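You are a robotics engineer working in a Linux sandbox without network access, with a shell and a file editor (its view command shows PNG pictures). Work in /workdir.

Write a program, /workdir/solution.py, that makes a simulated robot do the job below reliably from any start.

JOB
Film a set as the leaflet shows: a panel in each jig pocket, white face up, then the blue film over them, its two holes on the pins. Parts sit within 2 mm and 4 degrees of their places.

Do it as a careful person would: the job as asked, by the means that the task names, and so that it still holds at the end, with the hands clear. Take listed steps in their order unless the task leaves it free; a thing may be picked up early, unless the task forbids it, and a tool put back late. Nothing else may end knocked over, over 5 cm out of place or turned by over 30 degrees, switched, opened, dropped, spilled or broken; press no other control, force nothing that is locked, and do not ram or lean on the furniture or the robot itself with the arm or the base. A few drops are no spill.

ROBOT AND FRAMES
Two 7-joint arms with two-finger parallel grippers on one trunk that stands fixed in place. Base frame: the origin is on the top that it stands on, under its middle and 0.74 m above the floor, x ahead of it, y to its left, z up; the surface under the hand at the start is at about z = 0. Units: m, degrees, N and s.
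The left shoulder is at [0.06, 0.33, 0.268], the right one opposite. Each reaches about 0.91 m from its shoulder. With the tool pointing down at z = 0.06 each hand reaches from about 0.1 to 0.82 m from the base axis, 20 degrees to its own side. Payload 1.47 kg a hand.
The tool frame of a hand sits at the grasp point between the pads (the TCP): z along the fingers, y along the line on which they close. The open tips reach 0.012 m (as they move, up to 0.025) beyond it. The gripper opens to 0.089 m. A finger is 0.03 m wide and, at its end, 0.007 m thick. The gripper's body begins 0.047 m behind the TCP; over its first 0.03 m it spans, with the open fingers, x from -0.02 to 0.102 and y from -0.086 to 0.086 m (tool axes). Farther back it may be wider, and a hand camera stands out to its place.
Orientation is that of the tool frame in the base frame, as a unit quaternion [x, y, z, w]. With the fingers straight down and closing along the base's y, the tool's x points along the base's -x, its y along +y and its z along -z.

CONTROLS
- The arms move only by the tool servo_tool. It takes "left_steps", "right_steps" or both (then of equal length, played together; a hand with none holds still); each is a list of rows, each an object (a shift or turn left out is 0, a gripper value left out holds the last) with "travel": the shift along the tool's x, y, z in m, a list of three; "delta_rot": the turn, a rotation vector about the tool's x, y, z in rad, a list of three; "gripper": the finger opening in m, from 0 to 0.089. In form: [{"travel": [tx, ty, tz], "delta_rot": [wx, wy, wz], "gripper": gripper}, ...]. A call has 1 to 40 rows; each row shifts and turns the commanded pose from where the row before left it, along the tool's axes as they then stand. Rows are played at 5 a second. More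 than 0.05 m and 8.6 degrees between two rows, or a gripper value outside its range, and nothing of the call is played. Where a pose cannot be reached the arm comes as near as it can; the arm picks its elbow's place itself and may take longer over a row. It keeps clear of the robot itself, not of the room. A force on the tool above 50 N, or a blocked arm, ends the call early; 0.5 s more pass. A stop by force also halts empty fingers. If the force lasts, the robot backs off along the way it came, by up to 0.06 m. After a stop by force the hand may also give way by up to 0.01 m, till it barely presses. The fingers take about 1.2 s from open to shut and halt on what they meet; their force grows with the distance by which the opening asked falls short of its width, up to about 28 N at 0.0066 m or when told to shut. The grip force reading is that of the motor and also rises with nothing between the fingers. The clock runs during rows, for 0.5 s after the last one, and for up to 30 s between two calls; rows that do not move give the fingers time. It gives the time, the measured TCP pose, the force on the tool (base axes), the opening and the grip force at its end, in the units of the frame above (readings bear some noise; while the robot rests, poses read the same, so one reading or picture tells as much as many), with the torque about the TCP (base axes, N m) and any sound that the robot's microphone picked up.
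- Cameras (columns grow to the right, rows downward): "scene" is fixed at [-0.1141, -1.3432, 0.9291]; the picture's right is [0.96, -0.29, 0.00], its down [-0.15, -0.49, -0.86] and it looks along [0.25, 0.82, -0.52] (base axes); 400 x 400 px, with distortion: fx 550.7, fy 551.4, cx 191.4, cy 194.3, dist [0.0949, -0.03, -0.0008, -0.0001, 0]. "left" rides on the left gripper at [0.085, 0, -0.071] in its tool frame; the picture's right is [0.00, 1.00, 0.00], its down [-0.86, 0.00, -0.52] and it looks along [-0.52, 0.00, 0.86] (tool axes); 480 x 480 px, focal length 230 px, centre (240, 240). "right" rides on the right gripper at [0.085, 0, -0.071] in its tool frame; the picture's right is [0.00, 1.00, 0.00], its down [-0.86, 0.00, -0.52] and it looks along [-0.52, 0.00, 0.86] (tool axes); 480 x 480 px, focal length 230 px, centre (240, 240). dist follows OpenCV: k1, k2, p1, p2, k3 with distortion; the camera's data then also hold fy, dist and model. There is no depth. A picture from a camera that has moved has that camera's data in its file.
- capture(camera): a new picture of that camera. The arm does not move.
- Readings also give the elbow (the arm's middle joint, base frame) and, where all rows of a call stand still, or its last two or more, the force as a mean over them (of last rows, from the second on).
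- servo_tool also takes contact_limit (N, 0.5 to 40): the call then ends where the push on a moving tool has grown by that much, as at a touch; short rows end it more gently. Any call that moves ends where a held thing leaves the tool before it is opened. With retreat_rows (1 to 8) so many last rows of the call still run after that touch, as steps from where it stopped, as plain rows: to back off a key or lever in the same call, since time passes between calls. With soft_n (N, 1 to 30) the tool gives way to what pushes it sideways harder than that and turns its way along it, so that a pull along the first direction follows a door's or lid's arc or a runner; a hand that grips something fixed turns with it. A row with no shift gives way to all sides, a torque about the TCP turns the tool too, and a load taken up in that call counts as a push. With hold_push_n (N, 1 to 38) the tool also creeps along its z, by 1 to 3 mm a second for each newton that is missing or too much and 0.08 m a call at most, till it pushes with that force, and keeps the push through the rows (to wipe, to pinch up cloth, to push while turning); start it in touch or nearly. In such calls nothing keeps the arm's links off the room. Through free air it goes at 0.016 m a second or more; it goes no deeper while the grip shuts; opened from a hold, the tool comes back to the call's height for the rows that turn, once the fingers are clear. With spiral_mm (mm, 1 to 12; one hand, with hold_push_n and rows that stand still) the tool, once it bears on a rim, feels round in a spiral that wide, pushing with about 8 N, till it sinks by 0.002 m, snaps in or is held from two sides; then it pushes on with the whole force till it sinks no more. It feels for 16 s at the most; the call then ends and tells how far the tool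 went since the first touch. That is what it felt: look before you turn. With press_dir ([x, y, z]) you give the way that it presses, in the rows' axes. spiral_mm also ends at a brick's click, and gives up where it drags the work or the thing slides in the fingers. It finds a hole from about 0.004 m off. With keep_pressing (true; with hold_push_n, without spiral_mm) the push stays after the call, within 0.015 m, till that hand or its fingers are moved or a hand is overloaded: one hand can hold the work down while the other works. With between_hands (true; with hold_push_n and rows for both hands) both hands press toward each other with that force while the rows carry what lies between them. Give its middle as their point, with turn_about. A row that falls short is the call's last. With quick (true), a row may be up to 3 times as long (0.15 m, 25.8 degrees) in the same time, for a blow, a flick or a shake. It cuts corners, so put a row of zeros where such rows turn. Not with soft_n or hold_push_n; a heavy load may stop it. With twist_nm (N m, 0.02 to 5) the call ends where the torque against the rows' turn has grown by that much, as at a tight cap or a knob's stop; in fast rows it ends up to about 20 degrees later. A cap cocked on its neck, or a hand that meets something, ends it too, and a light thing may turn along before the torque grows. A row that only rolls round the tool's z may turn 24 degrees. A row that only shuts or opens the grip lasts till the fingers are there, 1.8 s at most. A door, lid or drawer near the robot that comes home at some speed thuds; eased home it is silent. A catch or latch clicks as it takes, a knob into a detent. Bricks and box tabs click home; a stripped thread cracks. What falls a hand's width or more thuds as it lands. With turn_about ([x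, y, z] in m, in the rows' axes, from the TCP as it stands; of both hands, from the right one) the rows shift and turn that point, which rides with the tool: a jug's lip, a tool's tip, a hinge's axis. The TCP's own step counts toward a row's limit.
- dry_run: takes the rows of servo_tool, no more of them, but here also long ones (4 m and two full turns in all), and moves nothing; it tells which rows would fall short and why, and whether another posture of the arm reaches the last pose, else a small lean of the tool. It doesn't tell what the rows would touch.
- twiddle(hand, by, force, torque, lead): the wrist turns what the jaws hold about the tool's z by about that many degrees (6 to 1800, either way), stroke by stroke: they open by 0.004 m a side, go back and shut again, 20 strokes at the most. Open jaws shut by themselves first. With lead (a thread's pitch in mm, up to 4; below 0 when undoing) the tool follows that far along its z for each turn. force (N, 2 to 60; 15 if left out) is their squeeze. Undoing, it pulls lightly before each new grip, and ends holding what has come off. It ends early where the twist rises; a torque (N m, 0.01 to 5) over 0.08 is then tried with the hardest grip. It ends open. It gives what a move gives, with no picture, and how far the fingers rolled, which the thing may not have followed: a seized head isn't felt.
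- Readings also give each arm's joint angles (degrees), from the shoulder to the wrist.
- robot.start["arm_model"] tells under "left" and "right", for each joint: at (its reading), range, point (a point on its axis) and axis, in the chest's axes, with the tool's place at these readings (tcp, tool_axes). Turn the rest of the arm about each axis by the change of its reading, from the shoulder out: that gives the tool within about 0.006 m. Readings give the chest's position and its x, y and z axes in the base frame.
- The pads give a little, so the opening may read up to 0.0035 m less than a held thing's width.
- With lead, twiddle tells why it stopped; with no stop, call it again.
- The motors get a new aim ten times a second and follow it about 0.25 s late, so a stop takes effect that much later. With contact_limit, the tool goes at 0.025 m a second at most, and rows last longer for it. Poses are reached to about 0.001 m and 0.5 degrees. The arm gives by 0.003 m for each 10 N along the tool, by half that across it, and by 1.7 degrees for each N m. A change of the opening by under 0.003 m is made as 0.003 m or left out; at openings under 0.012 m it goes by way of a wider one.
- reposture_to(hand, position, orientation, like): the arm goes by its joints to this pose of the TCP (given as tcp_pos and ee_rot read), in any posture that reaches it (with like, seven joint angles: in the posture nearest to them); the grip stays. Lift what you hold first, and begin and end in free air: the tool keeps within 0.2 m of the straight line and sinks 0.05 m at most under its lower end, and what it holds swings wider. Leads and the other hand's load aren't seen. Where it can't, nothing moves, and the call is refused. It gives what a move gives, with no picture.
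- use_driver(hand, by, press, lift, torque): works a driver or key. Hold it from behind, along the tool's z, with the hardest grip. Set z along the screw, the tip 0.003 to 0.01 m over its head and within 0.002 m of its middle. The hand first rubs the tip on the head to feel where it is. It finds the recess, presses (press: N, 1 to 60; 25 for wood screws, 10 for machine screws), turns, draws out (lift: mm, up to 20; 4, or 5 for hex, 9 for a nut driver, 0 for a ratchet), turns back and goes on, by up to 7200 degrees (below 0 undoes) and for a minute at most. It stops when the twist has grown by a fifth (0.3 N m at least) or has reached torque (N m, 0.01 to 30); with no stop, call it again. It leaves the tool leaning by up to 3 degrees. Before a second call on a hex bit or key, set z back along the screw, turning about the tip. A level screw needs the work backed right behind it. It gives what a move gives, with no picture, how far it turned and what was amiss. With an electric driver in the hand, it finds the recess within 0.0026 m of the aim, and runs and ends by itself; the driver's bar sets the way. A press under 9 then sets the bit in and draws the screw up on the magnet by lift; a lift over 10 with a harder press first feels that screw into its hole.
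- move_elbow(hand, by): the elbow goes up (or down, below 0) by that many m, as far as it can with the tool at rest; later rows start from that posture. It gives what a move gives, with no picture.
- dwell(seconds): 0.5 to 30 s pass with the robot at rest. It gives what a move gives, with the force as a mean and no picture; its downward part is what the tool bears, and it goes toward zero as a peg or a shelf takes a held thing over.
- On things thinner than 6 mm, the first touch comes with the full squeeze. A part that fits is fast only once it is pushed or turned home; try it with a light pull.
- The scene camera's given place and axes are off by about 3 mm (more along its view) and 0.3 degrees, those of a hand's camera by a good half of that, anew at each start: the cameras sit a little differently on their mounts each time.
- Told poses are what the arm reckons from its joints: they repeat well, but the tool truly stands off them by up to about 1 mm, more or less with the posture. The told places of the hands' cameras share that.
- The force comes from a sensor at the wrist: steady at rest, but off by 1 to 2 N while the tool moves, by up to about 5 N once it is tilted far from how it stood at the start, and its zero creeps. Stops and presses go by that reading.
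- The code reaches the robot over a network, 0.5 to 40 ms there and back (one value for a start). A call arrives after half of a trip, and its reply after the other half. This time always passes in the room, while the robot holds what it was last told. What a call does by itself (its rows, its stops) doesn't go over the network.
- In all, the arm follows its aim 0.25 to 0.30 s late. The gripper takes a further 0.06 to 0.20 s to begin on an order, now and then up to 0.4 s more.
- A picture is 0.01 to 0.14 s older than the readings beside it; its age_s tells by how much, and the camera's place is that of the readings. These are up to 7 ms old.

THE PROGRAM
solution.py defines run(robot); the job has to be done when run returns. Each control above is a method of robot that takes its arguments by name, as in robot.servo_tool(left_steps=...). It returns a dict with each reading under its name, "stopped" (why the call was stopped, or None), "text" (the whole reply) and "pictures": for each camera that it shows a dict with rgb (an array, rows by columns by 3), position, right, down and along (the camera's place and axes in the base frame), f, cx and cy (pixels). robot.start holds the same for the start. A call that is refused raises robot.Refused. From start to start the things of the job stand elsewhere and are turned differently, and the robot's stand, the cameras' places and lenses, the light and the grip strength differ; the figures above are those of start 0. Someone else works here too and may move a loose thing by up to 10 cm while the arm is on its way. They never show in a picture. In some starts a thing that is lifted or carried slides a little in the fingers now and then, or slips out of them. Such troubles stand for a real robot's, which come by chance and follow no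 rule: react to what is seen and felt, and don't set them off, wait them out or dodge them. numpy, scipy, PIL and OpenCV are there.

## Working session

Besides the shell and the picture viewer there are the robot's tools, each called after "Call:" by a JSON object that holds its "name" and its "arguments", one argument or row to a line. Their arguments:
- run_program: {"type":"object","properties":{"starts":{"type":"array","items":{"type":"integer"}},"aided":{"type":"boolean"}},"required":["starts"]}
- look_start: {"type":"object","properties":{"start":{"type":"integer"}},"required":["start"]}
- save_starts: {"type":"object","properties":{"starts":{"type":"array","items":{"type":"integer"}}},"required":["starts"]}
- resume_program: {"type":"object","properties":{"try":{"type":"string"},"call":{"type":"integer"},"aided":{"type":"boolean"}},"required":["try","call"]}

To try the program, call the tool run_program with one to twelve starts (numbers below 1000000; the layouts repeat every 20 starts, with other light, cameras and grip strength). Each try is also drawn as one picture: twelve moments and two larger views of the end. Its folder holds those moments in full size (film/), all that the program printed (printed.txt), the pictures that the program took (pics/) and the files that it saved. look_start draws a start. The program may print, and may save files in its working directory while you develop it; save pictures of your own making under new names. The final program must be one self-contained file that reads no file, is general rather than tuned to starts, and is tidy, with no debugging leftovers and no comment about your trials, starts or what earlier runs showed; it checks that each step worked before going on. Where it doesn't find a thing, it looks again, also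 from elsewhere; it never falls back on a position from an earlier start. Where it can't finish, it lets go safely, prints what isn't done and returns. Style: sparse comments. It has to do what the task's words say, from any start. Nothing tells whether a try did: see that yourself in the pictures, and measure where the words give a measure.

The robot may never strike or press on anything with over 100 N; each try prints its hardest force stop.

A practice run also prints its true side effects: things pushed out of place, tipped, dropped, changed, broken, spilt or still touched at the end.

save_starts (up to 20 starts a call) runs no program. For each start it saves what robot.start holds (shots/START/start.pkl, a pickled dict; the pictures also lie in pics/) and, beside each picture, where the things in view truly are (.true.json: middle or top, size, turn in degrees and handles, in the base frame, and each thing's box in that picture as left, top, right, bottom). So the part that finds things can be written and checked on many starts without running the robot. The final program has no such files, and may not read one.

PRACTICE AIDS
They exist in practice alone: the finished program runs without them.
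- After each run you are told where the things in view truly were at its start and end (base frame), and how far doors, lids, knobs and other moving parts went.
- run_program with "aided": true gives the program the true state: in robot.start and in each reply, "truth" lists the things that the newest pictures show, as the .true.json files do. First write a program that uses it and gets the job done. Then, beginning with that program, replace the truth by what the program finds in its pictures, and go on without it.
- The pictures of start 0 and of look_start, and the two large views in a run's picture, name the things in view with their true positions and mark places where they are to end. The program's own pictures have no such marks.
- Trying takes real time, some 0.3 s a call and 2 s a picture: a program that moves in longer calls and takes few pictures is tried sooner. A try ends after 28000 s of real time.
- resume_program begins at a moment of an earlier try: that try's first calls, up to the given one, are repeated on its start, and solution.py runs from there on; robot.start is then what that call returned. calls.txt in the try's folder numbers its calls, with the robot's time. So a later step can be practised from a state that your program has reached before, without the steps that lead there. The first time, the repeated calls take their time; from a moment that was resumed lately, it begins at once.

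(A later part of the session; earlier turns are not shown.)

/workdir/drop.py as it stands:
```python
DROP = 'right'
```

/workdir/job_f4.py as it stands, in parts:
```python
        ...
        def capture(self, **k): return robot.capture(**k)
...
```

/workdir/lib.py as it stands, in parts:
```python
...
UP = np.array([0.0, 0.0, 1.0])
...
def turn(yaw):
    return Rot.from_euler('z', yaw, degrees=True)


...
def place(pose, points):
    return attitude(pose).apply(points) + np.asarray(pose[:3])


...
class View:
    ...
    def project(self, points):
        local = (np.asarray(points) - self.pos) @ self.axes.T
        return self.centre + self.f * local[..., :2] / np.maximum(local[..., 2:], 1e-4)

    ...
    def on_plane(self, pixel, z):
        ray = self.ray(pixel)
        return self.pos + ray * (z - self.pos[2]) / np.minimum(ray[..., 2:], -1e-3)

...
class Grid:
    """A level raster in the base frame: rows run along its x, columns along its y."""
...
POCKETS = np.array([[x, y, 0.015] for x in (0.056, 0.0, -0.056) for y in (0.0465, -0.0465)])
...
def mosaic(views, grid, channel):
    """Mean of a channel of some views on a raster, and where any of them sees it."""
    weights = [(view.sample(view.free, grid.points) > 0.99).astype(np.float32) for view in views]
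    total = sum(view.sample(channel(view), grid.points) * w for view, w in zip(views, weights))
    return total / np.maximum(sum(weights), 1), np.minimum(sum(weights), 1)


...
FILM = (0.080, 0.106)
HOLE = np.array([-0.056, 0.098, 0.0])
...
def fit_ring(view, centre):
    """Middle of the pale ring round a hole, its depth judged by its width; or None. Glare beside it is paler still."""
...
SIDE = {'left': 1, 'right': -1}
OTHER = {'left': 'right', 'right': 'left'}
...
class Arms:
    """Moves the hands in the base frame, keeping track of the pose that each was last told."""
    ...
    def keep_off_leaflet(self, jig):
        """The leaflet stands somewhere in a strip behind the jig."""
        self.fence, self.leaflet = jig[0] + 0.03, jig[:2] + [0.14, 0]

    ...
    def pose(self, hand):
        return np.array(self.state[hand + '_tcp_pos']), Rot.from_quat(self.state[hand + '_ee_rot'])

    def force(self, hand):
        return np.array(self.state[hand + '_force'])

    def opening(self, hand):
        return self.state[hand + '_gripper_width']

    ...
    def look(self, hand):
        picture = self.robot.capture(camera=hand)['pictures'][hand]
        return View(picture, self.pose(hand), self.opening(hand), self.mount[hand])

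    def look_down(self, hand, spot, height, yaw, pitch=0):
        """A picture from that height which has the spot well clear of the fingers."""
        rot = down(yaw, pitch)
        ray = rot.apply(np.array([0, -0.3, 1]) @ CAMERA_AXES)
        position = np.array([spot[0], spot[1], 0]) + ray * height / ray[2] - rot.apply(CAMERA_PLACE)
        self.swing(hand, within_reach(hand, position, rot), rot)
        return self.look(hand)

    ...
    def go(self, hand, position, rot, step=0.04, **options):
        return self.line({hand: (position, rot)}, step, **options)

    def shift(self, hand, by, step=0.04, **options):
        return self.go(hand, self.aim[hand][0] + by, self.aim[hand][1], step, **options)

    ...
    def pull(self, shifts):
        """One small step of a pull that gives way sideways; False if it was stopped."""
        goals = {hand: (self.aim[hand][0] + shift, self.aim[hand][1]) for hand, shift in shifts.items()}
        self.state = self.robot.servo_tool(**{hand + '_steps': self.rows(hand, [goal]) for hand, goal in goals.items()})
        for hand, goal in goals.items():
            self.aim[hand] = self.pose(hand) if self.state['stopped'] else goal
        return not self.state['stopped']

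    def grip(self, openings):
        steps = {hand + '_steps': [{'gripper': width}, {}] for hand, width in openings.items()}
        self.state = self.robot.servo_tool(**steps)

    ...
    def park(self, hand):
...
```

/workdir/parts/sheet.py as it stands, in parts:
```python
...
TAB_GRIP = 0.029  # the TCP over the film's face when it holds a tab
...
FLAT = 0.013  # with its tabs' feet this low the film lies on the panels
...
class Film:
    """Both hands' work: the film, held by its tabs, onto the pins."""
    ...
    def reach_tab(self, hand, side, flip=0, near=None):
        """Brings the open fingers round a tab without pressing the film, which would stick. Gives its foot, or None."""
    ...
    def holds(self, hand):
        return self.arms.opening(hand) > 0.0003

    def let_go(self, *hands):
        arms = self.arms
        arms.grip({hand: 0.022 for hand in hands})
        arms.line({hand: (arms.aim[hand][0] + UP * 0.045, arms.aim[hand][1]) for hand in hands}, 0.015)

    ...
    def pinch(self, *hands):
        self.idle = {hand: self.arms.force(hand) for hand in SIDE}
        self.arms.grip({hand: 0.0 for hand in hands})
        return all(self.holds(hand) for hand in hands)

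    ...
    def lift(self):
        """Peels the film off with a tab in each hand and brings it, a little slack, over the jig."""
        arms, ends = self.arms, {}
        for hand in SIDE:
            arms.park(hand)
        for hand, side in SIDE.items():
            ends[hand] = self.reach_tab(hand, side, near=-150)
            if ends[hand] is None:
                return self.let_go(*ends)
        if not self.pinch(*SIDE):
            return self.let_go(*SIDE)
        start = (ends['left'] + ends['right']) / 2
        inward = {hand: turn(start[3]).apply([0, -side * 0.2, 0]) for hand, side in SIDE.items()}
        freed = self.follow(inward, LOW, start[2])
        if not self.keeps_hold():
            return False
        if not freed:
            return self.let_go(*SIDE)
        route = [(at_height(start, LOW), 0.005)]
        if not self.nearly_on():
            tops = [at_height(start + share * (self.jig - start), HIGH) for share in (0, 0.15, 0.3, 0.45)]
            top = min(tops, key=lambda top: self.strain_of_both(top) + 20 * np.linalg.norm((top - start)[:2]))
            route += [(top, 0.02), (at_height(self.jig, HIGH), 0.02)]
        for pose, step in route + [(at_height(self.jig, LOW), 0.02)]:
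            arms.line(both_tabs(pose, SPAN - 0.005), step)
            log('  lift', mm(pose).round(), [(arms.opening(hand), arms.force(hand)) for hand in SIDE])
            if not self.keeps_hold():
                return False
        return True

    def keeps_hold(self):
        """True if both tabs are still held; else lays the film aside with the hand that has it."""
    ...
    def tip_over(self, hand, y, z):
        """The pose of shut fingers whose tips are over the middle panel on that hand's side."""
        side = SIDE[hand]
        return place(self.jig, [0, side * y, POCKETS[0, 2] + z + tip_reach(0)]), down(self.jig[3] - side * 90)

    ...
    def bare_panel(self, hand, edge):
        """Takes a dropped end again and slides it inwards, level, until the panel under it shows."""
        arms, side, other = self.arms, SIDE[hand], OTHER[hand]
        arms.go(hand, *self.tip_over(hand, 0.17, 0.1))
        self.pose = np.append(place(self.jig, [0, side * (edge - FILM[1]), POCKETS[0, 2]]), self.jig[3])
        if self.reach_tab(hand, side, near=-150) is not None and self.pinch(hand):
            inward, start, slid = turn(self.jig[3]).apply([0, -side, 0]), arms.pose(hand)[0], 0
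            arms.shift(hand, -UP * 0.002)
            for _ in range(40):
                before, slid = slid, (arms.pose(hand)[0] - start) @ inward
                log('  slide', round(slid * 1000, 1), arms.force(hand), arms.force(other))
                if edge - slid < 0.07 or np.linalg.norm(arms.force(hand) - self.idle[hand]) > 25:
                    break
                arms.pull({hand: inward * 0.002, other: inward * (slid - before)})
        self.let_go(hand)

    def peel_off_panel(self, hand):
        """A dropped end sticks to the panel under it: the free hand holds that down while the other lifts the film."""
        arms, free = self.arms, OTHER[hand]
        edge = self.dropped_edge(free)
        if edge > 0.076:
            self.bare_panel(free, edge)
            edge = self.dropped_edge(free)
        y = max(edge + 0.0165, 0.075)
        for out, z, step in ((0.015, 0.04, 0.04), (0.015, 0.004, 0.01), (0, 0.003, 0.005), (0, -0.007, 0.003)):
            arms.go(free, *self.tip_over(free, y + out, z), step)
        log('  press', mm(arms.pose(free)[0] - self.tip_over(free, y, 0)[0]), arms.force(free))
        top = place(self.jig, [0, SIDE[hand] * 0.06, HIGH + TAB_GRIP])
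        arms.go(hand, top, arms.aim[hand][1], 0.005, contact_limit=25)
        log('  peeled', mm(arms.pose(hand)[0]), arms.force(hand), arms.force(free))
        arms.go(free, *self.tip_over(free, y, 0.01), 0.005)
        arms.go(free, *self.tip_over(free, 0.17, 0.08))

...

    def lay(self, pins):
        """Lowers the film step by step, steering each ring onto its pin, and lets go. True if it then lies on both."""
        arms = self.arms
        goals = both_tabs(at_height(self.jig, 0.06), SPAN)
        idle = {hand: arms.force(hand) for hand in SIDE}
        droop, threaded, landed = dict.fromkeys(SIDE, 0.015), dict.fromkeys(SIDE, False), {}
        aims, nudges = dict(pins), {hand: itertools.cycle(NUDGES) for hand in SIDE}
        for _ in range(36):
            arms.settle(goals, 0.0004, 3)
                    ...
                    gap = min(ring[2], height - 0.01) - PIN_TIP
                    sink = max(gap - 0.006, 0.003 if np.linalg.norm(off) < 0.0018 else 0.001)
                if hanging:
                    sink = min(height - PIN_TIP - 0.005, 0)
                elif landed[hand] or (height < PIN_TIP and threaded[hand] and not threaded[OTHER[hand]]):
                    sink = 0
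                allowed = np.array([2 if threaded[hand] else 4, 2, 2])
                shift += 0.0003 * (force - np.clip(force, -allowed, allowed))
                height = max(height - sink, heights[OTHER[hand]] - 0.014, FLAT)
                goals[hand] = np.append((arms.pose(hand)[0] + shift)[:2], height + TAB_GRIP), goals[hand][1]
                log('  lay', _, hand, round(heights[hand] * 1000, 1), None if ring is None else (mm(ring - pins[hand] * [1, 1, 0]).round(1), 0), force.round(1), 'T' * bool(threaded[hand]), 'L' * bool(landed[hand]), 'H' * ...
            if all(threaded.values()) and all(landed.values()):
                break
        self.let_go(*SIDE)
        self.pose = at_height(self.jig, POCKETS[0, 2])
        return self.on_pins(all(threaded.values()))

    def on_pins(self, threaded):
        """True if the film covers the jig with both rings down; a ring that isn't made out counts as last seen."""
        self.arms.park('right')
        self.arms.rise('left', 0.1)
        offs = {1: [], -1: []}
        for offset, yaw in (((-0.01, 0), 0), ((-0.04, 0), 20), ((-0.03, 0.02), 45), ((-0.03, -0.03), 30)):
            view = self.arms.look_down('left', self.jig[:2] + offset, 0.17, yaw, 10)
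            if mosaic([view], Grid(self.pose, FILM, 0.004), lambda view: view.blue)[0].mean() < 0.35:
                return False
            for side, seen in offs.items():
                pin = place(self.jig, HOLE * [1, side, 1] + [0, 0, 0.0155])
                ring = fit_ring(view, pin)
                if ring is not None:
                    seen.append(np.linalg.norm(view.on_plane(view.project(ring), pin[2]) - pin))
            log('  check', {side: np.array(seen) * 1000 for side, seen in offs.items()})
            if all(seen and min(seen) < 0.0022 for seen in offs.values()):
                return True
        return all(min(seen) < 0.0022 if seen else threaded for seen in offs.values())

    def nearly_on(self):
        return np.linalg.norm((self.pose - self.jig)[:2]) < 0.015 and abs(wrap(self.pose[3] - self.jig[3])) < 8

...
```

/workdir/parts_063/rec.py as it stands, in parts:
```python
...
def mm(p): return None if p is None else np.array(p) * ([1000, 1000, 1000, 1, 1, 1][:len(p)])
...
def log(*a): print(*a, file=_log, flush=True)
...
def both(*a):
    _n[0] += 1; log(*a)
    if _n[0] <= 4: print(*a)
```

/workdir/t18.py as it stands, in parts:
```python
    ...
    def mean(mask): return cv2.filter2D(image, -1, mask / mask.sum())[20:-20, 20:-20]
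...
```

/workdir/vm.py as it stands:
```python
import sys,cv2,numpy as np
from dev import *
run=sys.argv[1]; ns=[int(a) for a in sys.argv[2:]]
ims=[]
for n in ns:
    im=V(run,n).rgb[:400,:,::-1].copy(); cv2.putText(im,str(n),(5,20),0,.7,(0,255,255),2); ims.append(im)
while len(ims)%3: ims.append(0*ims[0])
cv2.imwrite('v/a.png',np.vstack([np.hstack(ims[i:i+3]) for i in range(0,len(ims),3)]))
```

View /workdir/v/a.png

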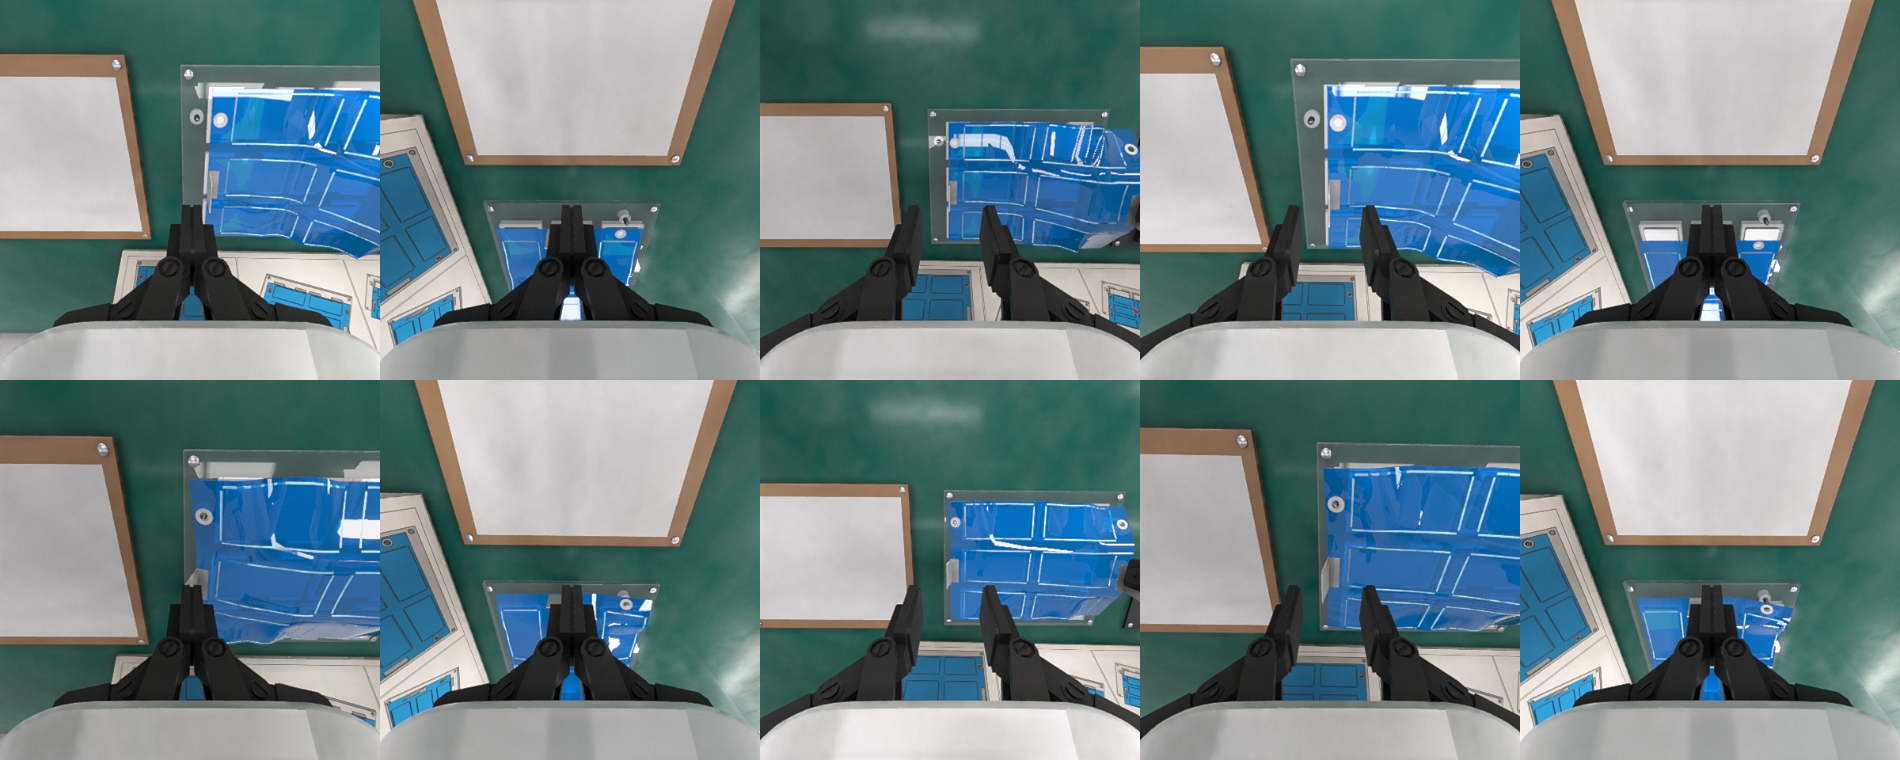

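```bash
cd /workdir && python - <<'EOF'
p='parts/sheet.py'
s=open(p).read()
s=s.replace("return self.arms.opening(hand) > 0.0003","return 0.0003 < self.arms.opening(hand) < 0.01")
s=s.replace('''        arms.go(hand, *self.tip_over(hand, 0.17, 0.1))
        self.pose = np.append(place(self.jig, [0, side * (edge - FILM[1]), POCKETS[0, 2]]), self.jig[3])
        if self.reach_tab(hand, side, near=-150) is not None and self.pinch(hand):
            inward, start, slid = turn(self.jig[3]).apply([0, -side, 0]), arms.pose(hand)[0], 0
''','''        inward = turn(self.jig[3]).apply([0, -side, 0])
        arms.go(hand, *self.tip_over(hand, 0.17, 0.1))
        arms.shift(other, -0.003 * (inward + UP))  # taut, the film would tip the panel out of its pocket
        self.pose = np.append(place(self.jig, [0, side * (edge - FILM[1]), POCKETS[0, 2]]), self.jig[3])
        if self.reach_tab(hand, side, near=-150) is not None and self.pinch(hand):
            start, slid = arms.pose(hand)[0], 0
''')
s=s.replace('''            if not self.keeps_hold():
                return False
            heights = {hand: goals[hand][0][2] - TAB_GRIP for hand in SIDE}
''','''            for hand in [hand for hand in goals if not self.holds(hand)]:
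                if self.ring_error(arms.look(hand), pins[hand]) > 0.0028:
                    return self.keeps_hold()
                self.let_go(hand)
                threaded[hand] = landed[hand] = True
                del goals[hand]
            heights = {hand: goals[hand][0][2] - TAB_GRIP for hand in goals}
''')
s=s.replace("heights[OTHER[hand]] - 0.014, FLAT)","heights.get(OTHER[hand], FLAT) - 0.014, FLAT)")
s=s.replace('''    def lay(self, pins):''','''    def ring_error(self, view, pin):
        """How far a ring that lies on the panels is from its pin; infinite if it isn't made out."""
        pin = np.append(pin[:2], 0.0155)
        ring = fit_ring(view, pin)
        both('  ring', None if ring is None else (mm(ring - pin), mm(view.on_plane(view.project(ring), pin[2]) - pin)))
        return np.inf if ring is None else np.linalg.norm(view.on_plane(view.project(ring), pin[2]) - pin)

    def lay(self, pins):''')
old=s[s.index("        offs = {1: [], -1: []}"):s.index("    def nearly_on")]
new='''        errors = np.full(2, np.inf)
        for offset, yaw in (((-0.01, 0), 0), ((-0.04, 0), 20), ((-0.03, 0.02), 45), ((-0.03, -0.03), 30)):
            view = self.arms.look_down('left', self.jig[:2] + offset, 0.17, yaw, 10)
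            if mosaic([view], Grid(self.pose, FILM, 0.004), lambda view: view.blue)[0].mean() < 0.35:
                return False
            pins = place(self.jig, HOLE * [[1, 1, 1], [1, -1, 1]])
            errors = np.minimum(errors, [self.ring_error(view, pin) for pin in pins])
            log('  check', errors * 1000)
            if (errors < 0.0022).all():
                return True
        return all(error < 0.0022 if np.isfinite(error) else threaded for error in errors)

'''
s=s.replace(old,new)
open(p,'w').write(s)
EOF
cat > job_k7.py <<'EOF'


def truth(robot, label):
    seen = {}
    for hand in ('left', 'right', 'scene'):
        r = robot.capture(camera=hand)
        t = r.get('truth')
        t = t['things'] if isinstance(t, dict) and 'things' in t else t
        for x in t:
            if 'leaf' not in x['name']:
                c = np.array(x['centre']) * 1000
                seen[x['name'][:1], *np.round(c / 20)] = (x['name'][:1], *c.round().astype(int).tolist())
    print(label, sorted(seen.values()))


def run(robot):
    arms = Arms(robot)
    arms.mount = {'left': np.array([0.00187396, -0.00195684, -0.00470827]), 'right': np.array([-0.00151457, 0.00303154, -0.00062888])}
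    jig = np.array([0.35064535, 0.0301394, 0., 0.14277852])
    pins = {'right': np.array([0.29376948, -0.0679926, -0.00031225]), 'left': np.array([0.294652904, 0.128370163, -6.1e-05])}
    arms.keep_off_leaflet(jig)
    film = Film(arms, jig)
    film.idle = {hand: arms.force(hand) for hand in SIDE}
    log(pickle.dump((arms.mount, film.jig, pins), open('state.pkl', 'wb')))
    settle, done = arms.settle, []

    def dropping(goals, *a):
        settle(goals, *a)
        if not done and goals[DROP][0][2] - TAB_GRIP < AT:
            done.append(1)
            arms.grip({DROP: 0.014})
            arms.grip({DROP: 0.0})
            print('holds', [film.holds(hand) for hand in SIDE], mm(arms.pose(DROP)[0]))
    arms.settle = dropping
    if AT > 0.07:
        dropping({hand: arms.aim[hand] for hand in SIDE})
    result = film.keeps_hold() and film.lay(pins)
    print('lay', result)
    for hand in SIDE:
        arms.park(hand)
    if not result:
        arms.look_down('left', jig, 0.21, 90, 10)
        truth(robot, 'end')
EOF
mk() { echo "DROP, AT = '$1', $2" > drop.py; cat job_k7.py drop.py > j.py; bash build.sh j.py; }; mk right 0.0435; declare -f mk > mk.sh
```

```text
(no output)
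```

Call:
{"name": "resume_program", "arguments": {
  "try": "063_start71",
  "call": 245,
  "aided": true
}}

```text
start 71: the program ran to its end; ended at 395 s after 58 calls; force stops 0; side effects: none; picture: runs/082_start71/film.png
truly, at the start (base frame, m): framed light panel middle [0.419, 0.351, 0.014], turned -90.0 degrees; framed light panel middle [0.415, 0.253, 0.014], turned -94.0 degrees; framed light panel middle [0.349, 0.352, 0.014], turned -92.0 degrees; framed light panel middle [0.35, 0.246, 0.014], turned -91.0 degrees; framed light panel middle [0.277, 0.343, 0.014], turned -84.0 degrees; framed light panel middle [0.282, 0.247, 0.014], turned -90.0 degrees; blue tabbed film middle [0.56, -0.441, 0.013], turned -44.0 degrees; filming leaflet middle [0.573, 0.04, 0.133], turned -91.0 degrees
truly, at the end (base frame, m): blue tabbed film middle [0.35, 0.029, 0.028], turned -90.0 degrees
holds [True, False] [345.6 -75.7  70. ]
  ring (array([-1.36,  0.62,  7.29]), array([ 0.53,  1.19, -0.  ]))
  ring (array([ 2.38, -5.58,  7.96]), array([ 0.87, -0.73,  0.  ]))
  ring (array([1.82, 5.43, 8.88]), array([ 0.12, -0.27,  0.  ]))
lay True
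```

```bash
cd /workdir && d=$(ls runs | tail -1); grep -av "\[view\]" runs/$d/log.txt | cut -c1-110 | tail -32; source mk.sh; mk right 0.09
```

```text
None
  lay 0 left 60.0 (array([ 4.7,  0.3, 47. ]), 0) [-0.2 -0.4 -0.3]   
  lay 0 right 60.0 (array([ 5.9,  0.2, 43.1]), 0) [ 0.3  0.3 -0.1]   
  lay 1 left 46.0 (array([-1.1,  0.8, 34. ]), 0) [-2.  -0.5  0. ]   
  lay 1 right 46.5 (array([-0.5,  0.6, 29.6]), 0) [1.5 1.1 0. ]   
  lay 2 left 41.6 (array([-0.8, -0.1, 31.5]), 0) [-1.4  0.8  0.4]   
  lay 2 right 43.5 (array([-0.3, -0.4, 28.9]), 0) [ 1.8 -0.7 -0.1]   
  ring (array([-1.36,  0.62,  7.29]), array([ 0.53,  1.19, -0.  ]))
  lay 3 left 38.6 (array([-0.6, -0.5, 30. ]), 0) [ 0.8  0.  -0.2]   
  lay 4 left 35.6 None [ 0.8 -0.4 -0.3]   
  lay 5 left 33.6 (array([-0.4, -0. , 26.1]), 0) [ 1.  -0.2 -0.1]   
  lay 6 left 30.6 (array([-1. ,  0.3, 25.8]), 0) [ 0.8 -0.2 -0.1]   
  lay 7 left 27.6 (array([-0.7,  0.1, 24.6]), 0) [-0.9 -1.7 -0.6]   
  lay 8 left 24.6 (array([-0.7,  0.2, 21.9]), 0) [-0.8  0.6  0. ] T  
  lay 9 left 21.6 (array([-0.8, -0. , 22.2]), 0) [-2.  -0.1 -0.1]   
  lay 10 left 18.6 (array([-0.5, -0.3, 19.8]), 0) [-3.6  0.8  0. ] T  
  lay 11 left 15.6 (array([-0.7, -0.1, 20. ]), 0) [-4.3  0.8  2.6] T L 
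  ring (array([ 2.38, -5.58,  7.96]), array([ 0.87, -0.73,  0.  ]))
  ring (array([1.82, 5.43, 8.88]), array([ 0.12, -0.27,  0.  ]))
  check [1.14 0.29]
```

Call:
{"name": "resume_program", "arguments": {
  "try": "063_start71",
  "call": 245,
  "aided": true
}}

```text
start 71: the program ran to its end; ended at 459 s after 78 calls; force stops 1, the hardest at 50 N; side effects: none; picture: runs/083_start71/film.png
truly, at the start (base frame, m): framed light panel middle [0.419, 0.351, 0.014], turned -90.0 degrees; framed light panel middle [0.415, 0.253, 0.014], turned -94.0 degrees; framed light panel middle [0.349, 0.352, 0.014], turned -92.0 degrees; framed light panel middle [0.35, 0.246, 0.014], turned -91.0 degrees; framed light panel middle [0.277, 0.343, 0.014], turned -84.0 degrees; framed light panel middle [0.282, 0.247, 0.014], turned -90.0 degrees; blue tabbed film middle [0.56, -0.441, 0.013], turned -44.0 degrees; filming leaflet middle [0.573, 0.04, 0.133], turned -91.0 degrees
truly, at the end (base frame, m): framed light panel middle [0.294, -0.016, 0.014], turned -90.0 degrees; framed light panel middle [0.407, 0.077, 0.014], turned -90.0 degrees; framed light panel middle [0.406, -0.016, 0.014], turned -90.0 degrees; framed light panel middle [0.295, 0.076, 0.014], turned -90.0 degrees; framed light panel middle [0.35, 0.076, 0.014], turned -90.0 degrees; blue tabbed film middle [0.319, -0.214, 0.02], turned -90.0 degrees; filming leaflet middle [0.573, 0.04, 0.133], turned -91.0 degrees
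holds [True, False] [350.3 -72.3 108.9]
  film edge 0.08799999999999998 held at [350.7 132.6 109. ]
  film edge 0.06999999999999997 held at [350.8 142.1 106.4]
  [short] right [350.86 -56.36  32.36] 6.7 0.5  [-13.5, 14.8, 54.2, 142.7, -24.0, 30.6, 150.2]
  [stop] stopped in row 8 (right hand): the force on the tool passed its limit at 50 N (the readings are from after the stop); the commanded pose is now the measured one
lay False
end [('b', 319, -214, 20), ('f', 294, -16, 14), ('f', 295, 76, 14), ('f', 318, -298, 8), ('f', 350, 76, 14), ('f', 406, -16, 14), ('f', 407, 77, 14)]
```

```bash
cd /workdir && cut -c1-130 runs/083_start71/log.txt; python vm.py 083_start71 0 1 2 3 2>&1 | tail -1
```

```text
None
  [view] v000_right_dropped_edge t=366
  film edge 0.08799999999999998 held at [350.7 132.6 109. ]
  [view] v001_right_reach_tab t=378
  end right [351.13 -58.86  19.17  -0.03] [352.24 -58.86  15.42  -0.03] False
  [view] v002_right_reach_tab t=380
  end right [359.48 -58.68   8.98  -0.03] [353.17 -58.58  12.4   -0.03] True
  slide 0.1 [-0.6  2.7  1.4] [ 1.   0.5 -0.2]
  slide 0.3 [-0.8  0.4  2.6] [ 0.9  0.5 -0.2]
  slide 1.7 [-1.1 -2.   3.8] [ 1.4  0.5 -0.2]
  slide 1.9 [-0.2 -4.3  4.5] [ 1.3  0.5 -0.2]
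  slide 2.4 [-0.9 -9.7  6.2] [ 2.6  0.  -0.9]
  slide 2.6 [ -1.5 -12.7   7.8] [ 2.1  0.4 -0.4]
  slide 10.5 [-1.3 -0.8  3.1] [ 1.5  0.5 -0.3]
  slide 11.0 [-0.2 -3.9  3.9] [ 0.9 -0.7 -1.3]
  slide 11.2 [-0.6 -7.3  5.2] [ 1.1 -2.8 -3. ]
  slide 11.5 [ -0.9 -10.2   6.5] [ 1.2 -2.5 -2.8]
  slide 12.3 [ -1.7 -13.6   7.5] [ 1.7  0.4 -0.2]
  slide 20.7 [-1.5 -0.6  3.5] [ 1.3  0.6 -0.3]
  [view] v003_right_dropped_edge t=409
  film edge 0.06999999999999997 held at [350.8 142.1 106.4]
  [short] right [350.86 -56.36  32.36] 6.7 0.5  [-13.5, 14.8, 54.2, 142.7, -24.0, 30.6, 150.2]
  press [ 1.14  0.76 -0.46] [-5.  -4.4 18.4]
  [stop] stopped in row 8 (right hand): the force on the tool passed its limit at 50 N (the readings are from after the stop); the
  peeled [350.7 130.7 133.4] [ 0.2  0.2 -0.1] [-0.5 -0.6  2.5]
  [short] right [350.86 -56.36  49.36] 6.8 0.6  [-17.2, 10.7, 59.0, 142.9, -17.0, 32.4, 145.1]
  laid 0.0 [ 0.5 -0.4 -0.4] [  0.02 -22.04  74.5 ]
  [view] v004_left_run t=459
```

View /workdir/v/a.png

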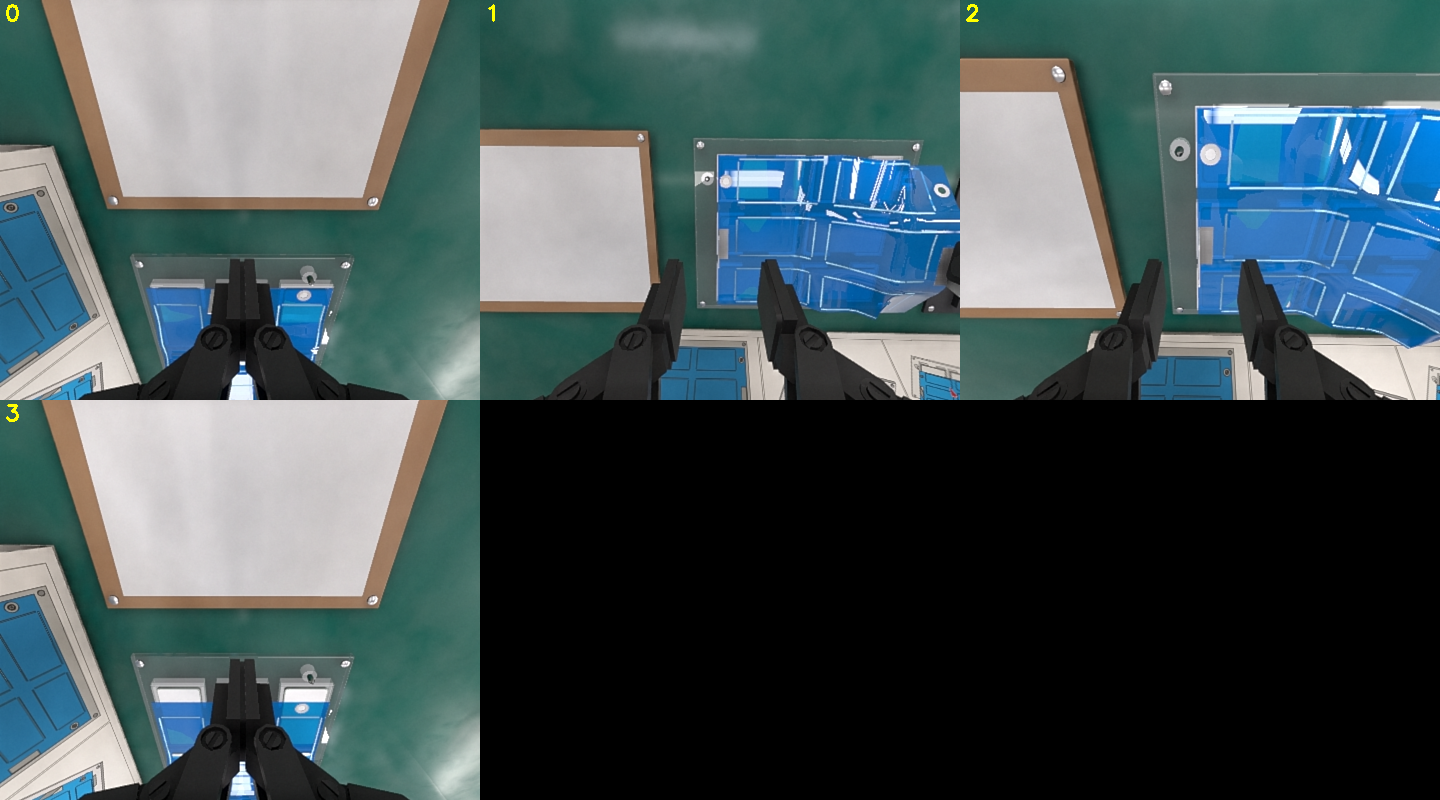

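```bash
cd /workdir && sed -i 's/if edge - slid < 0.07 or/if edge - slid < 0.06 or/; s/if edge > 0.076:/if edge > 0.063:/' parts/sheet.py && sed -i 's/for _ in range(40):\(.*\)$/for _ in range(50):\1/' parts/sheet.py && grep -n "range(50)" parts/sheet.py; source mk.sh; mk right 0.09
```

```text
266:            for _ in range(50):
```

Call:
{"name": "resume_program", "arguments": {
  "try": "063_start71",
  "call": 245,
  "aided": true
}}

```text
start 71: the program ran to its end; ended at 465 s after 80 calls; force stops 0; side effects: none; picture: runs/084_start71/film.png
truly, at the start (base frame, m): framed light panel middle [0.419, 0.351, 0.014], turned -90.0 degrees; framed light panel middle [0.415, 0.253, 0.014], turned -94.0 degrees; framed light panel middle [0.349, 0.352, 0.014], turned -92.0 degrees; framed light panel middle [0.35, 0.246, 0.014], turned -91.0 degrees; framed light panel middle [0.277, 0.343, 0.014], turned -84.0 degrees; framed light panel middle [0.282, 0.247, 0.014], turned -90.0 degrees; blue tabbed film middle [0.56, -0.441, 0.013], turned -44.0 degrees; filming leaflet middle [0.573, 0.04, 0.133], turned -91.0 degrees
truly, at the end (base frame, m): framed light panel middle [0.294, -0.016, 0.014], turned -90.0 degrees; framed light panel middle [0.407, 0.077, 0.014], turned -90.0 degrees; framed light panel middle [0.35, -0.017, 0.014], turned -90.0 degrees; framed light panel middle [0.406, -0.016, 0.014], turned -90.0 degrees; framed light panel middle [0.295, 0.076, 0.014], turned -90.0 degrees; framed light panel middle [0.35, 0.077, 0.014], turned -90.0 degrees; blue tabbed film middle [0.323, -0.215, 0.019], turned -90.0 degrees; filming leaflet middle [0.573, 0.04, 0.133], turned -91.0 degrees
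holds [True, False] [350.3 -72.3 108.9]
  film edge 0.08799999999999998 held at [350.7 132.6 109. ]
  film edge 0.059999999999999956 held at [351.  152.6 106. ]
  [short] right [350.84 -46.36  32.36] 6.6 0.3  [-14.7, 17.6, 56.5, 141.0, -28.5, 32.1, 155.0]
lay False
end [('b', 323, -215, 19), ('f', 294, -16, 14), ('f', 295, 76, 14), ('f', 350, -17, 14), ('f', 350, 77, 14), ('f', 406, -16, 14), ('f', 407, 77, 14)]
```

```bash
cd /workdir && source mk.sh; mk right 0.065
```

```text
(no output)
```

Call:
{"name": "resume_program", "arguments": {
  "try": "063_start71",
  "call": 245,
  "aided": true
}}

```text
start 71: the program ran to its end; ended at 471 s after 87 calls; force stops 0; side effects: none; picture: runs/085_start71/film.png
truly, at the start (base frame, m): framed light panel middle [0.419, 0.351, 0.014], turned -90.0 degrees; framed light panel middle [0.415, 0.253, 0.014], turned -94.0 degrees; framed light panel middle [0.349, 0.352, 0.014], turned -92.0 degrees; framed light panel middle [0.35, 0.246, 0.014], turned -91.0 degrees; framed light panel middle [0.277, 0.343, 0.014], turned -84.0 degrees; framed light panel middle [0.282, 0.247, 0.014], turned -90.0 degrees; blue tabbed film middle [0.56, -0.441, 0.013], turned -44.0 degrees; filming leaflet middle [0.573, 0.04, 0.133], turned -91.0 degrees
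truly, at the end (base frame, m): framed light panel middle [0.294, -0.016, 0.014], turned -90.0 degrees; framed light panel middle [0.407, 0.077, 0.014], turned -90.0 degrees; framed light panel middle [0.351, -0.016, 0.014], turned -90.0 degrees; framed light panel middle [0.406, -0.016, 0.014], turned -90.0 degrees; framed light panel middle [0.295, 0.076, 0.014], turned -90.0 degrees; blue tabbed film middle [0.32, -0.206, 0.02], turned -90.0 degrees; filming leaflet middle [0.573, 0.04, 0.133], turned -91.0 degrees
holds [True, False] [350.5 -75.5  88.9]
  ring (array([ 1.25,  9.63, 10.13]), array([ 3.4 , 11.03,  0.  ]))
  film edge 0.09699999999999999 held at [350.4 135.3  88.8]
  film edge 0.057999999999999954 held at [350.  169.1  85.6]
  [short] right [350.83 -44.86  32.36] 6.7 0.2  [-14.7, 18.2, 56.8, 140.4, -28.8, 33.0, 155.4]
lay False
end [('b', 320, -206, 20), ('f', 294, -16, 14), ('f', 295, 76, 14), ('f', 320, -183, 8), ('f', 351, -16, 14), ('f', 406, -16, 14), ('f', 407, 77, 14)]
```

```bash
cd /workdir && source mk.sh; mk left 0.05
```

```text
(no output)
```

Call:
{"name": "resume_program", "arguments": {
  "try": "063_start71",
  "call": 245,
  "aided": true
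}}

```text
start 71: the program ran to its end; ended at 471 s after 93 calls; force stops 0; side effects: none; picture: runs/086_start71/film.png
truly, at the start (base frame, m): framed light panel middle [0.419, 0.351, 0.014], turned -90.0 degrees; framed light panel middle [0.415, 0.253, 0.014], turned -94.0 degrees; framed light panel middle [0.349, 0.352, 0.014], turned -92.0 degrees; framed light panel middle [0.35, 0.246, 0.014], turned -91.0 degrees; framed light panel middle [0.277, 0.343, 0.014], turned -84.0 degrees; framed light panel middle [0.282, 0.247, 0.014], turned -90.0 degrees; blue tabbed film middle [0.56, -0.441, 0.013], turned -44.0 degrees; filming leaflet middle [0.573, 0.04, 0.133], turned -91.0 degrees
truly, at the end (base frame, m): framed light panel middle [0.295, -0.016, 0.014], turned -90.0 degrees; framed light panel middle [0.406, 0.077, 0.014], turned -90.0 degrees; framed light panel middle [0.406, -0.016, 0.014], turned -90.0 degrees; framed light panel middle [0.295, 0.076, 0.014], turned -90.0 degrees; framed light panel middle [0.351, 0.076, 0.014], turned -90.0 degrees; blue tabbed film middle [0.351, -0.237, 0.023], turned -102.0 degrees; filming leaflet middle [0.573, 0.04, 0.133], turned -91.0 degrees
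holds [False, True] [346.2 135.5  74.7]
  ring None
  film edge 0.103 held at [344.4 -75.5  75.4]
  film edge 0.058999999999999955 held at [ 344.7 -113.8   72.5]
  [short] left [350.46 105.64  32.36] 6.5 0.6  [-66.9, -13.6, 107.9, 148.6, 27.2, 30.5, 107.6]
lay False
end [('b', 351, -237, 23), ('f', 295, -16, 14), ('f', 295, 76, 14), ('f', 350, -266, 8), ('f', 351, 76, 14), ('f', 406, -16, 14), ('f', 406, 77, 14)]
```

```bash
cd /workdir && source mk.sh; mk left 0.065
```

```text
(no output)
```

Call:
{"name": "resume_program", "arguments": {
  "try": "063_start71",
  "call": 245,
  "aided": true
}}

```text
start 71: the program ran to its end; ended at 466 s after 87 calls; force stops 0; side effects: none; picture: runs/087_start71/film.png
truly, at the start (base frame, m): framed light panel middle [0.419, 0.351, 0.014], turned -90.0 degrees; framed light panel middle [0.415, 0.253, 0.014], turned -94.0 degrees; framed light panel middle [0.349, 0.352, 0.014], turned -92.0 degrees; framed light panel middle [0.35, 0.246, 0.014], turned -91.0 degrees; framed light panel middle [0.277, 0.343, 0.014], turned -84.0 degrees; framed light panel middle [0.282, 0.247, 0.014], turned -90.0 degrees; blue tabbed film middle [0.56, -0.441, 0.013], turned -44.0 degrees; filming leaflet middle [0.573, 0.04, 0.133], turned -91.0 degrees
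truly, at the end (base frame, m): framed light panel middle [0.295, -0.016, 0.014], turned -90.0 degrees; framed light panel middle [0.407, 0.076, 0.014], turned -90.0 degrees; framed light panel middle [0.35, -0.016, 0.014], turned -90.0 degrees; framed light panel middle [0.406, -0.016, 0.014], turned -90.0 degrees; framed light panel middle [0.294, 0.076, 0.014], turned -90.0 degrees; framed light panel middle [0.351, 0.076, 0.014], turned -90.0 degrees; blue tabbed film middle [0.352, -0.228, 0.019], turned -102.0 degrees; filming leaflet middle [0.573, 0.04, 0.133], turned -91.0 degrees
holds [False, True] [350.6 135.2  89.4]
  ring (array([ -1.31, -10.77,   4.96]), array([ -0.25, -11.43,   0.  ]))
  film edge 0.09599999999999999 held at [350.7 -75.   89.3]
  film edge 0.059999999999999956 held at [ 351.2 -101.6   85.8]
  [short] left [350.45 106.64  32.36] 6.7 0.5  [-61.2, -19.5, 103.2, 148.0, 36.9, 33.3, 101.0]
lay False
end [('b', 352, -228, 19), ('f', 294, 76, 14), ('f', 295, -16, 14), ('f', 350, -16, 14), ('f', 351, 76, 14), ('f', 406, -16, 14), ('f', 407, 76, 14)]
```

```bash
cd /workdir && python - <<'EOF'
p='parts/sheet.py'
s=open(p).read()
old=s[s.index("            start, slid = arms.pose(hand)[0], 0\n"):s.index("        self.let_go(hand)\n\n    def peel_off_panel")]
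new='''            start, far = arms.pose(hand)[0], arms.aim[other][0]
            base = place(self.jig, [0, 0, POCKETS[0, 2] + TAB_GRIP])
            arms.shift(hand, -UP * 0.002)
            for _ in range(50):
                slid = max((arms.pose(hand)[0] - start) @ inward, 0)
                log('  slide', round(slid * 1000, 1), arms.force(hand), arms.force(other), mm(arms.pose(other)[0]))
                length = np.linalg.norm(far - base) + 0.8 * slid
                height = base[2] + np.sqrt(length ** 2 - np.linalg.norm((far - base)[:2]) ** 2)
                arms.go(other, np.append(far[:2], height), arms.aim[other][1])
                if edge - slid < 0.06 or np.linalg.norm(arms.force(hand) - self.idle[hand]) > 25:
                    break
                arms.pull({hand: inward * 0.002})
'''
s=s.replace(old,new)
open(p,'w').write(s)
EOF
source mk.sh; mk right 0.065; ls runs | tail -1
```

```text
087_start71
```

Call:
{"name": "resume_program", "arguments": {
  "try": "063_start71",
  "call": 245,
  "aided": true
}}

```text
start 71: the program ran to its end; ended at 481 s after 102 calls; force stops 0; side effects: none; picture: runs/088_start71/film.png
truly, at the start (base frame, m): framed light panel middle [0.419, 0.351, 0.014], turned -90.0 degrees; framed light panel middle [0.415, 0.253, 0.014], turned -94.0 degrees; framed light panel middle [0.349, 0.352, 0.014], turned -92.0 degrees; framed light panel middle [0.35, 0.246, 0.014], turned -91.0 degrees; framed light panel middle [0.277, 0.343, 0.014], turned -84.0 degrees; framed light panel middle [0.282, 0.247, 0.014], turned -90.0 degrees; blue tabbed film middle [0.56, -0.441, 0.013], turned -44.0 degrees; filming leaflet middle [0.573, 0.04, 0.133], turned -91.0 degrees
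truly, at the end (base frame, m): framed light panel middle [0.294, -0.016, 0.014], turned -90.0 degrees; framed light panel middle [0.407, 0.077, 0.014], turned -90.0 degrees; framed light panel middle [0.351, -0.016, 0.014], turned -90.0 degrees; framed light panel middle [0.406, -0.016, 0.014], turned -90.0 degrees; framed light panel middle [0.295, 0.076, 0.014], turned -90.0 degrees; blue tabbed film middle [0.321, -0.193, 0.041], turned -90.0 degrees; filming leaflet middle [0.573, 0.04, 0.133], turned -91.0 degrees
holds [True, False] [350.6 -75.   89. ]
  ring (array([ 1.59, 11.64,  3.19]), array([ 2.23, 12.09,  0.  ]))
  film edge 0.09499999999999999 held at [350.4 135.7  89.6]
  film edge 0.06799999999999996 held at [350.4 131.9 137.4]
  [short] right [350.86 -54.36  32.36] 6.5 0.2  [-12.2, 14.6, 53.3, 142.5, -23.3, 30.7, 150.2]
lay False
end [('b', 321, -193, 41), ('f', 294, -16, 14), ('f', 295, 76, 14), ('f', 321, -184, 8), ('f', 351, -16, 14), ('f', 406, -16, 14), ('f', 407, 77, 14)]
```

```bash
cd /workdir && grep -a -E "slide|press|peeled" runs/$(ls runs | tail -1)/log.txt | cut -c1-110; source mk.sh; mk left 0.05
```

```text
  slide 0 [-1.2  2.   1.9] [0.9 1.  0.1] [350.3 132.6  86.1]
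  slide 0.0 [-1.7 -0.6  2.7] [1.4 0.9 0. ] [350.4 132.6  86.1]
  slide 0.3 [-0.9 -4.1  3.8] [ 2.1  0.7 -0.2] [350.6 132.6  86.1]
  slide 0.7 [-1.1 -6.9  5.2] [ 2.   0.7 -0.2] [350.9 132.7  87.2]
  slide 0.8 [ -2.8 -11.1   7.6] [ 2.   0.6 -0.2] [350.8 132.7  87.1]
  slide 1.1 [ -1.8 -15.1   8.9] [ 3.   0.6 -0.2] [350.5 132.1  88.1]
  slide 10.3 [-3.1 -1.   3.8] [1.4 1.3 1.6] [350.2 132.2  88.6]
  slide 13.5 [-2.   0.8  2.6] [ 1.9 -0.5 -3. ] [350.5 132.  103.9]
  slide 16.2 [-1.9  1.   2.8] [ 2.1 -0.5 -3.3] [350.3 132.4 108.3]
  slide 18.0 [-2.   0.4  4.2] [ 2.1 -0.6 -3.5] [350.7 132.  112.5]
  slide 19.4 [-1.8  0.6  2.5] [ 1.9 -0.4 -3.3] [350.9 132.2 114.7]
  slide 21.3 [-2.6  0.5  4.1] [ 2.3 -0.3 -3.7] [350.7 131.9 117. ]
  slide 23.4 [-1.5  0.3  3. ] [ 2.  -0.2 -3.6] [350.6 132.1 119.2]
  slide 25.5 [-1.6  0.6  3.1] [ 1.5 -0.1 -3.5] [350.6 132.4 121.7]
  slide 27.4 [-2.1  0.2  3.1] [ 2.5  0.2 -3.8] [350.5 131.9 124.7]
  slide 28.9 [-2.4  0.1  2.9] [ 2.4  0.4 -3.6] [350.8 131.9 126.8]
  slide 31.1 [-1.7 -0.3  4.6] [ 2.   0.3 -3.8] [350.9 131.8 128.7]
  slide 33.2 [-2.   0.3  2.9] [ 1.8  0.  -3.5] [350.5 131.6 131.9]
  slide 35.0 [-1.7 -0.1  3.4] [ 2.   0.  -4.2] [350.8 132.1 134.5]
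  press [-0.16  0.26 -0.56] [-7.7 -8.4 23.5]
  peeled [349.9  89.7 229.8] [ 0.6  0.3 -0.6] [-7.7 -7.9 23.3]
```

Call:
{"name": "resume_program", "arguments": {
  "try": "063_start71",
  "call": 245,
  "aided": true
}}

```text
start 71: the program ran to its end; ended at 486 s after 117 calls; force stops 0; side effects: none; picture: runs/089_start71/film.png
truly, at the start (base frame, m): framed light panel middle [0.419, 0.351, 0.014], turned -90.0 degrees; framed light panel middle [0.415, 0.253, 0.014], turned -94.0 degrees; framed light panel middle [0.349, 0.352, 0.014], turned -92.0 degrees; framed light panel middle [0.35, 0.246, 0.014], turned -91.0 degrees; framed light panel middle [0.277, 0.343, 0.014], turned -84.0 degrees; framed light panel middle [0.282, 0.247, 0.014], turned -90.0 degrees; blue tabbed film middle [0.56, -0.441, 0.013], turned -44.0 degrees; filming leaflet middle [0.573, 0.04, 0.133], turned -91.0 degrees
truly, at the end (base frame, m): framed light panel middle [0.295, -0.016, 0.014], turned -90.0 degrees; framed light panel middle [0.406, 0.077, 0.014], turned -89.0 degrees; framed light panel middle [0.35, -0.016, 0.014], turned -90.0 degrees; framed light panel middle [0.406, -0.016, 0.014], turned -90.0 degrees; framed light panel middle [0.295, 0.076, 0.014], turned -90.0 degrees; framed light panel middle [0.35, 0.076, 0.014], turned -90.0 degrees; blue tabbed film middle [0.353, -0.229, 0.019], turned -102.0 degrees; filming leaflet middle [0.573, 0.04, 0.133], turned -91.0 degrees
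holds [False, True] [346.1 134.8  74.8]
  ring None
  film edge 0.10099999999999999 held at [344.6 -75.7  76.4]
  film edge 0.06199999999999996 held at [344.9 -72.7 140.8]
  [short] left [350.45 108.64  32.36] 6.7 0.5  [-65.9, -13.7, 106.8, 149.0, 27.1, 30.3, 107.3]
lay False
end [('b', 353, -229, 19), ('f', 295, -16, 14), ('f', 295, 76, 14), ('f', 350, -16, 14), ('f', 350, 76, 14), ('f', 406, -16, 14), ('f', 406, 77, 14)]
```

```bash
cd /workdir && grep -a -E "slide|press|peeled" runs/$(ls runs | tail -1)/log.txt | cut -c1-110
```

```text
  slide 0 [-0.6  0.2  8.7] [0.5 1.1 0.1] [345.3 -72.4  73.2]
  slide 0.5 [-1.1  3.   8.1] [0.4 0.4 0.1] [345.2 -72.7  73. ]
  slide 1.4 [-1.4  6.  11.1] [ 0.3 -0.1  0. ] [345.1 -72.8  74.7]
  slide 3.4 [-0.4  6.  10.3] [ 0.2 -0.3  0. ] [345.1 -72.6  76.9]
  slide 3.9 [-0.1  9.1 11.3] [-0.1 -0.1 -0.5] [345.2 -72.5  82.2]
  slide 4.5 [ 0.6 11.9 12. ] [ 0.3 -0.2 -0.2] [345.3 -72.4  83. ]
  slide 4.6 [-0.2 16.7 14.4] [ 0.   0.4 -0.2] [345.4 -72.2  83.8]
  slide 11.2 [-0.1  5.4 10. ] [ 0.1 -0.4  0. ] [345.2 -72.6  84.7]
  slide 12.0 [0.9 7.9 9. ] [ 0.7  3.1 -2.5] [345.1 -71.5  97. ]
  slide 12.3 [ 1.3 11.1  9.8] [ 0.5  3.7 -2.9] [345.4 -71.1  98.5]
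  slide 13.3 [ 0.2 14.  11.5] [ 0.1 -0.3  0. ] [345.2 -72.6  99.4]
  slide 17.9 [-0.7  8.6  9.7] [ 0.2 -0.3 -0.1] [345.1 -72.7 101.1]
  slide 18.7 [ 1.1 11.4  9.6] [-0.5 -0.2 -0.7] [345.1 -72.2 108.2]
  slide 19.0 [ 0.3 15.6 11.3] [-0.1 -0.1 -0.6] [345.2 -72.3 108.9]
  slide 19.1 [ 0.5 18.8 12.2] [ 0.   0.2 -0.3] [345.  -72.2 110.2]
  slide 25.5 [ 0.1 10.7 10.7] [-0.3 -0.5 -0.1] [345.  -72.2 110.2]
  slide 26.2 [ 1.7 12.  10.4] [-0.5 -0.2 -0.2] [345.8 -72.8 118.7]
  slide 26.5 [ 0.9 16.1 12.5] [-0.3 -0.3 -0.2] [345.6 -72.6 119.7]
  slide 31.0 [1.1 2.5 7.1] [-1.1  0.2 -0.5] [345.6 -72.5 120.4]
  slide 34.7 [-0.4  7.1  9.4] [-0.7  0.1 -0.4] [345.5 -72.1 126.4]
  slide 34.9 [-0.2 10.7 10.4] [ 0.1 -0.4 -0.2] [345.4 -72.1 130.4]
  slide 35.1 [-0.1 13.5 11.4] [ 0.2 -0.5 -0.2] [345.4 -72.1 130.4]
  slide 42.8 [0.1 3.1 8.3] [-0.4  0.  -0.1] [344.9 -72.4 131. ]
  press [ 0.85  0.06 -0.36] [-12.3   7.7  32.1]
  peeled [350.4 -30.  229.6] [-0.5 -0.4 -0.3] [-9.7  7.7 30.9]
```

```bash
cd /workdir && python - <<'EOF'
p='parts/sheet.py'
s=open(p).read()
s=s.replace("            arms.shift(hand, -UP * 0.002)\n            for _ in range(50):","            arms.shift(hand, -UP * 0.003)\n            for _ in range(50):")
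s=s.replace("np.linalg.norm(far - base) + 0.8 * slid","np.linalg.norm(far - base) + 0.65 * slid")
s=s.replace('''                if edge - slid < 0.06 or np.linalg.norm(arms.force(hand) - self.idle[hand]) > 25:
                    break
                arms.pull({hand: inward * 0.002})
''','''                force = arms.force(hand) - self.idle[hand]
                if edge - slid < 0.06 or np.linalg.norm(force) > 32:
                    break
                arms.pull({hand: inward * 0.002 - UP * 0.0002 * max(11 - force[2], 0)})
''')
open(p,'w').write(s)
EOF
source mk.sh; mk right 0.065
```

```text
(no output)
```

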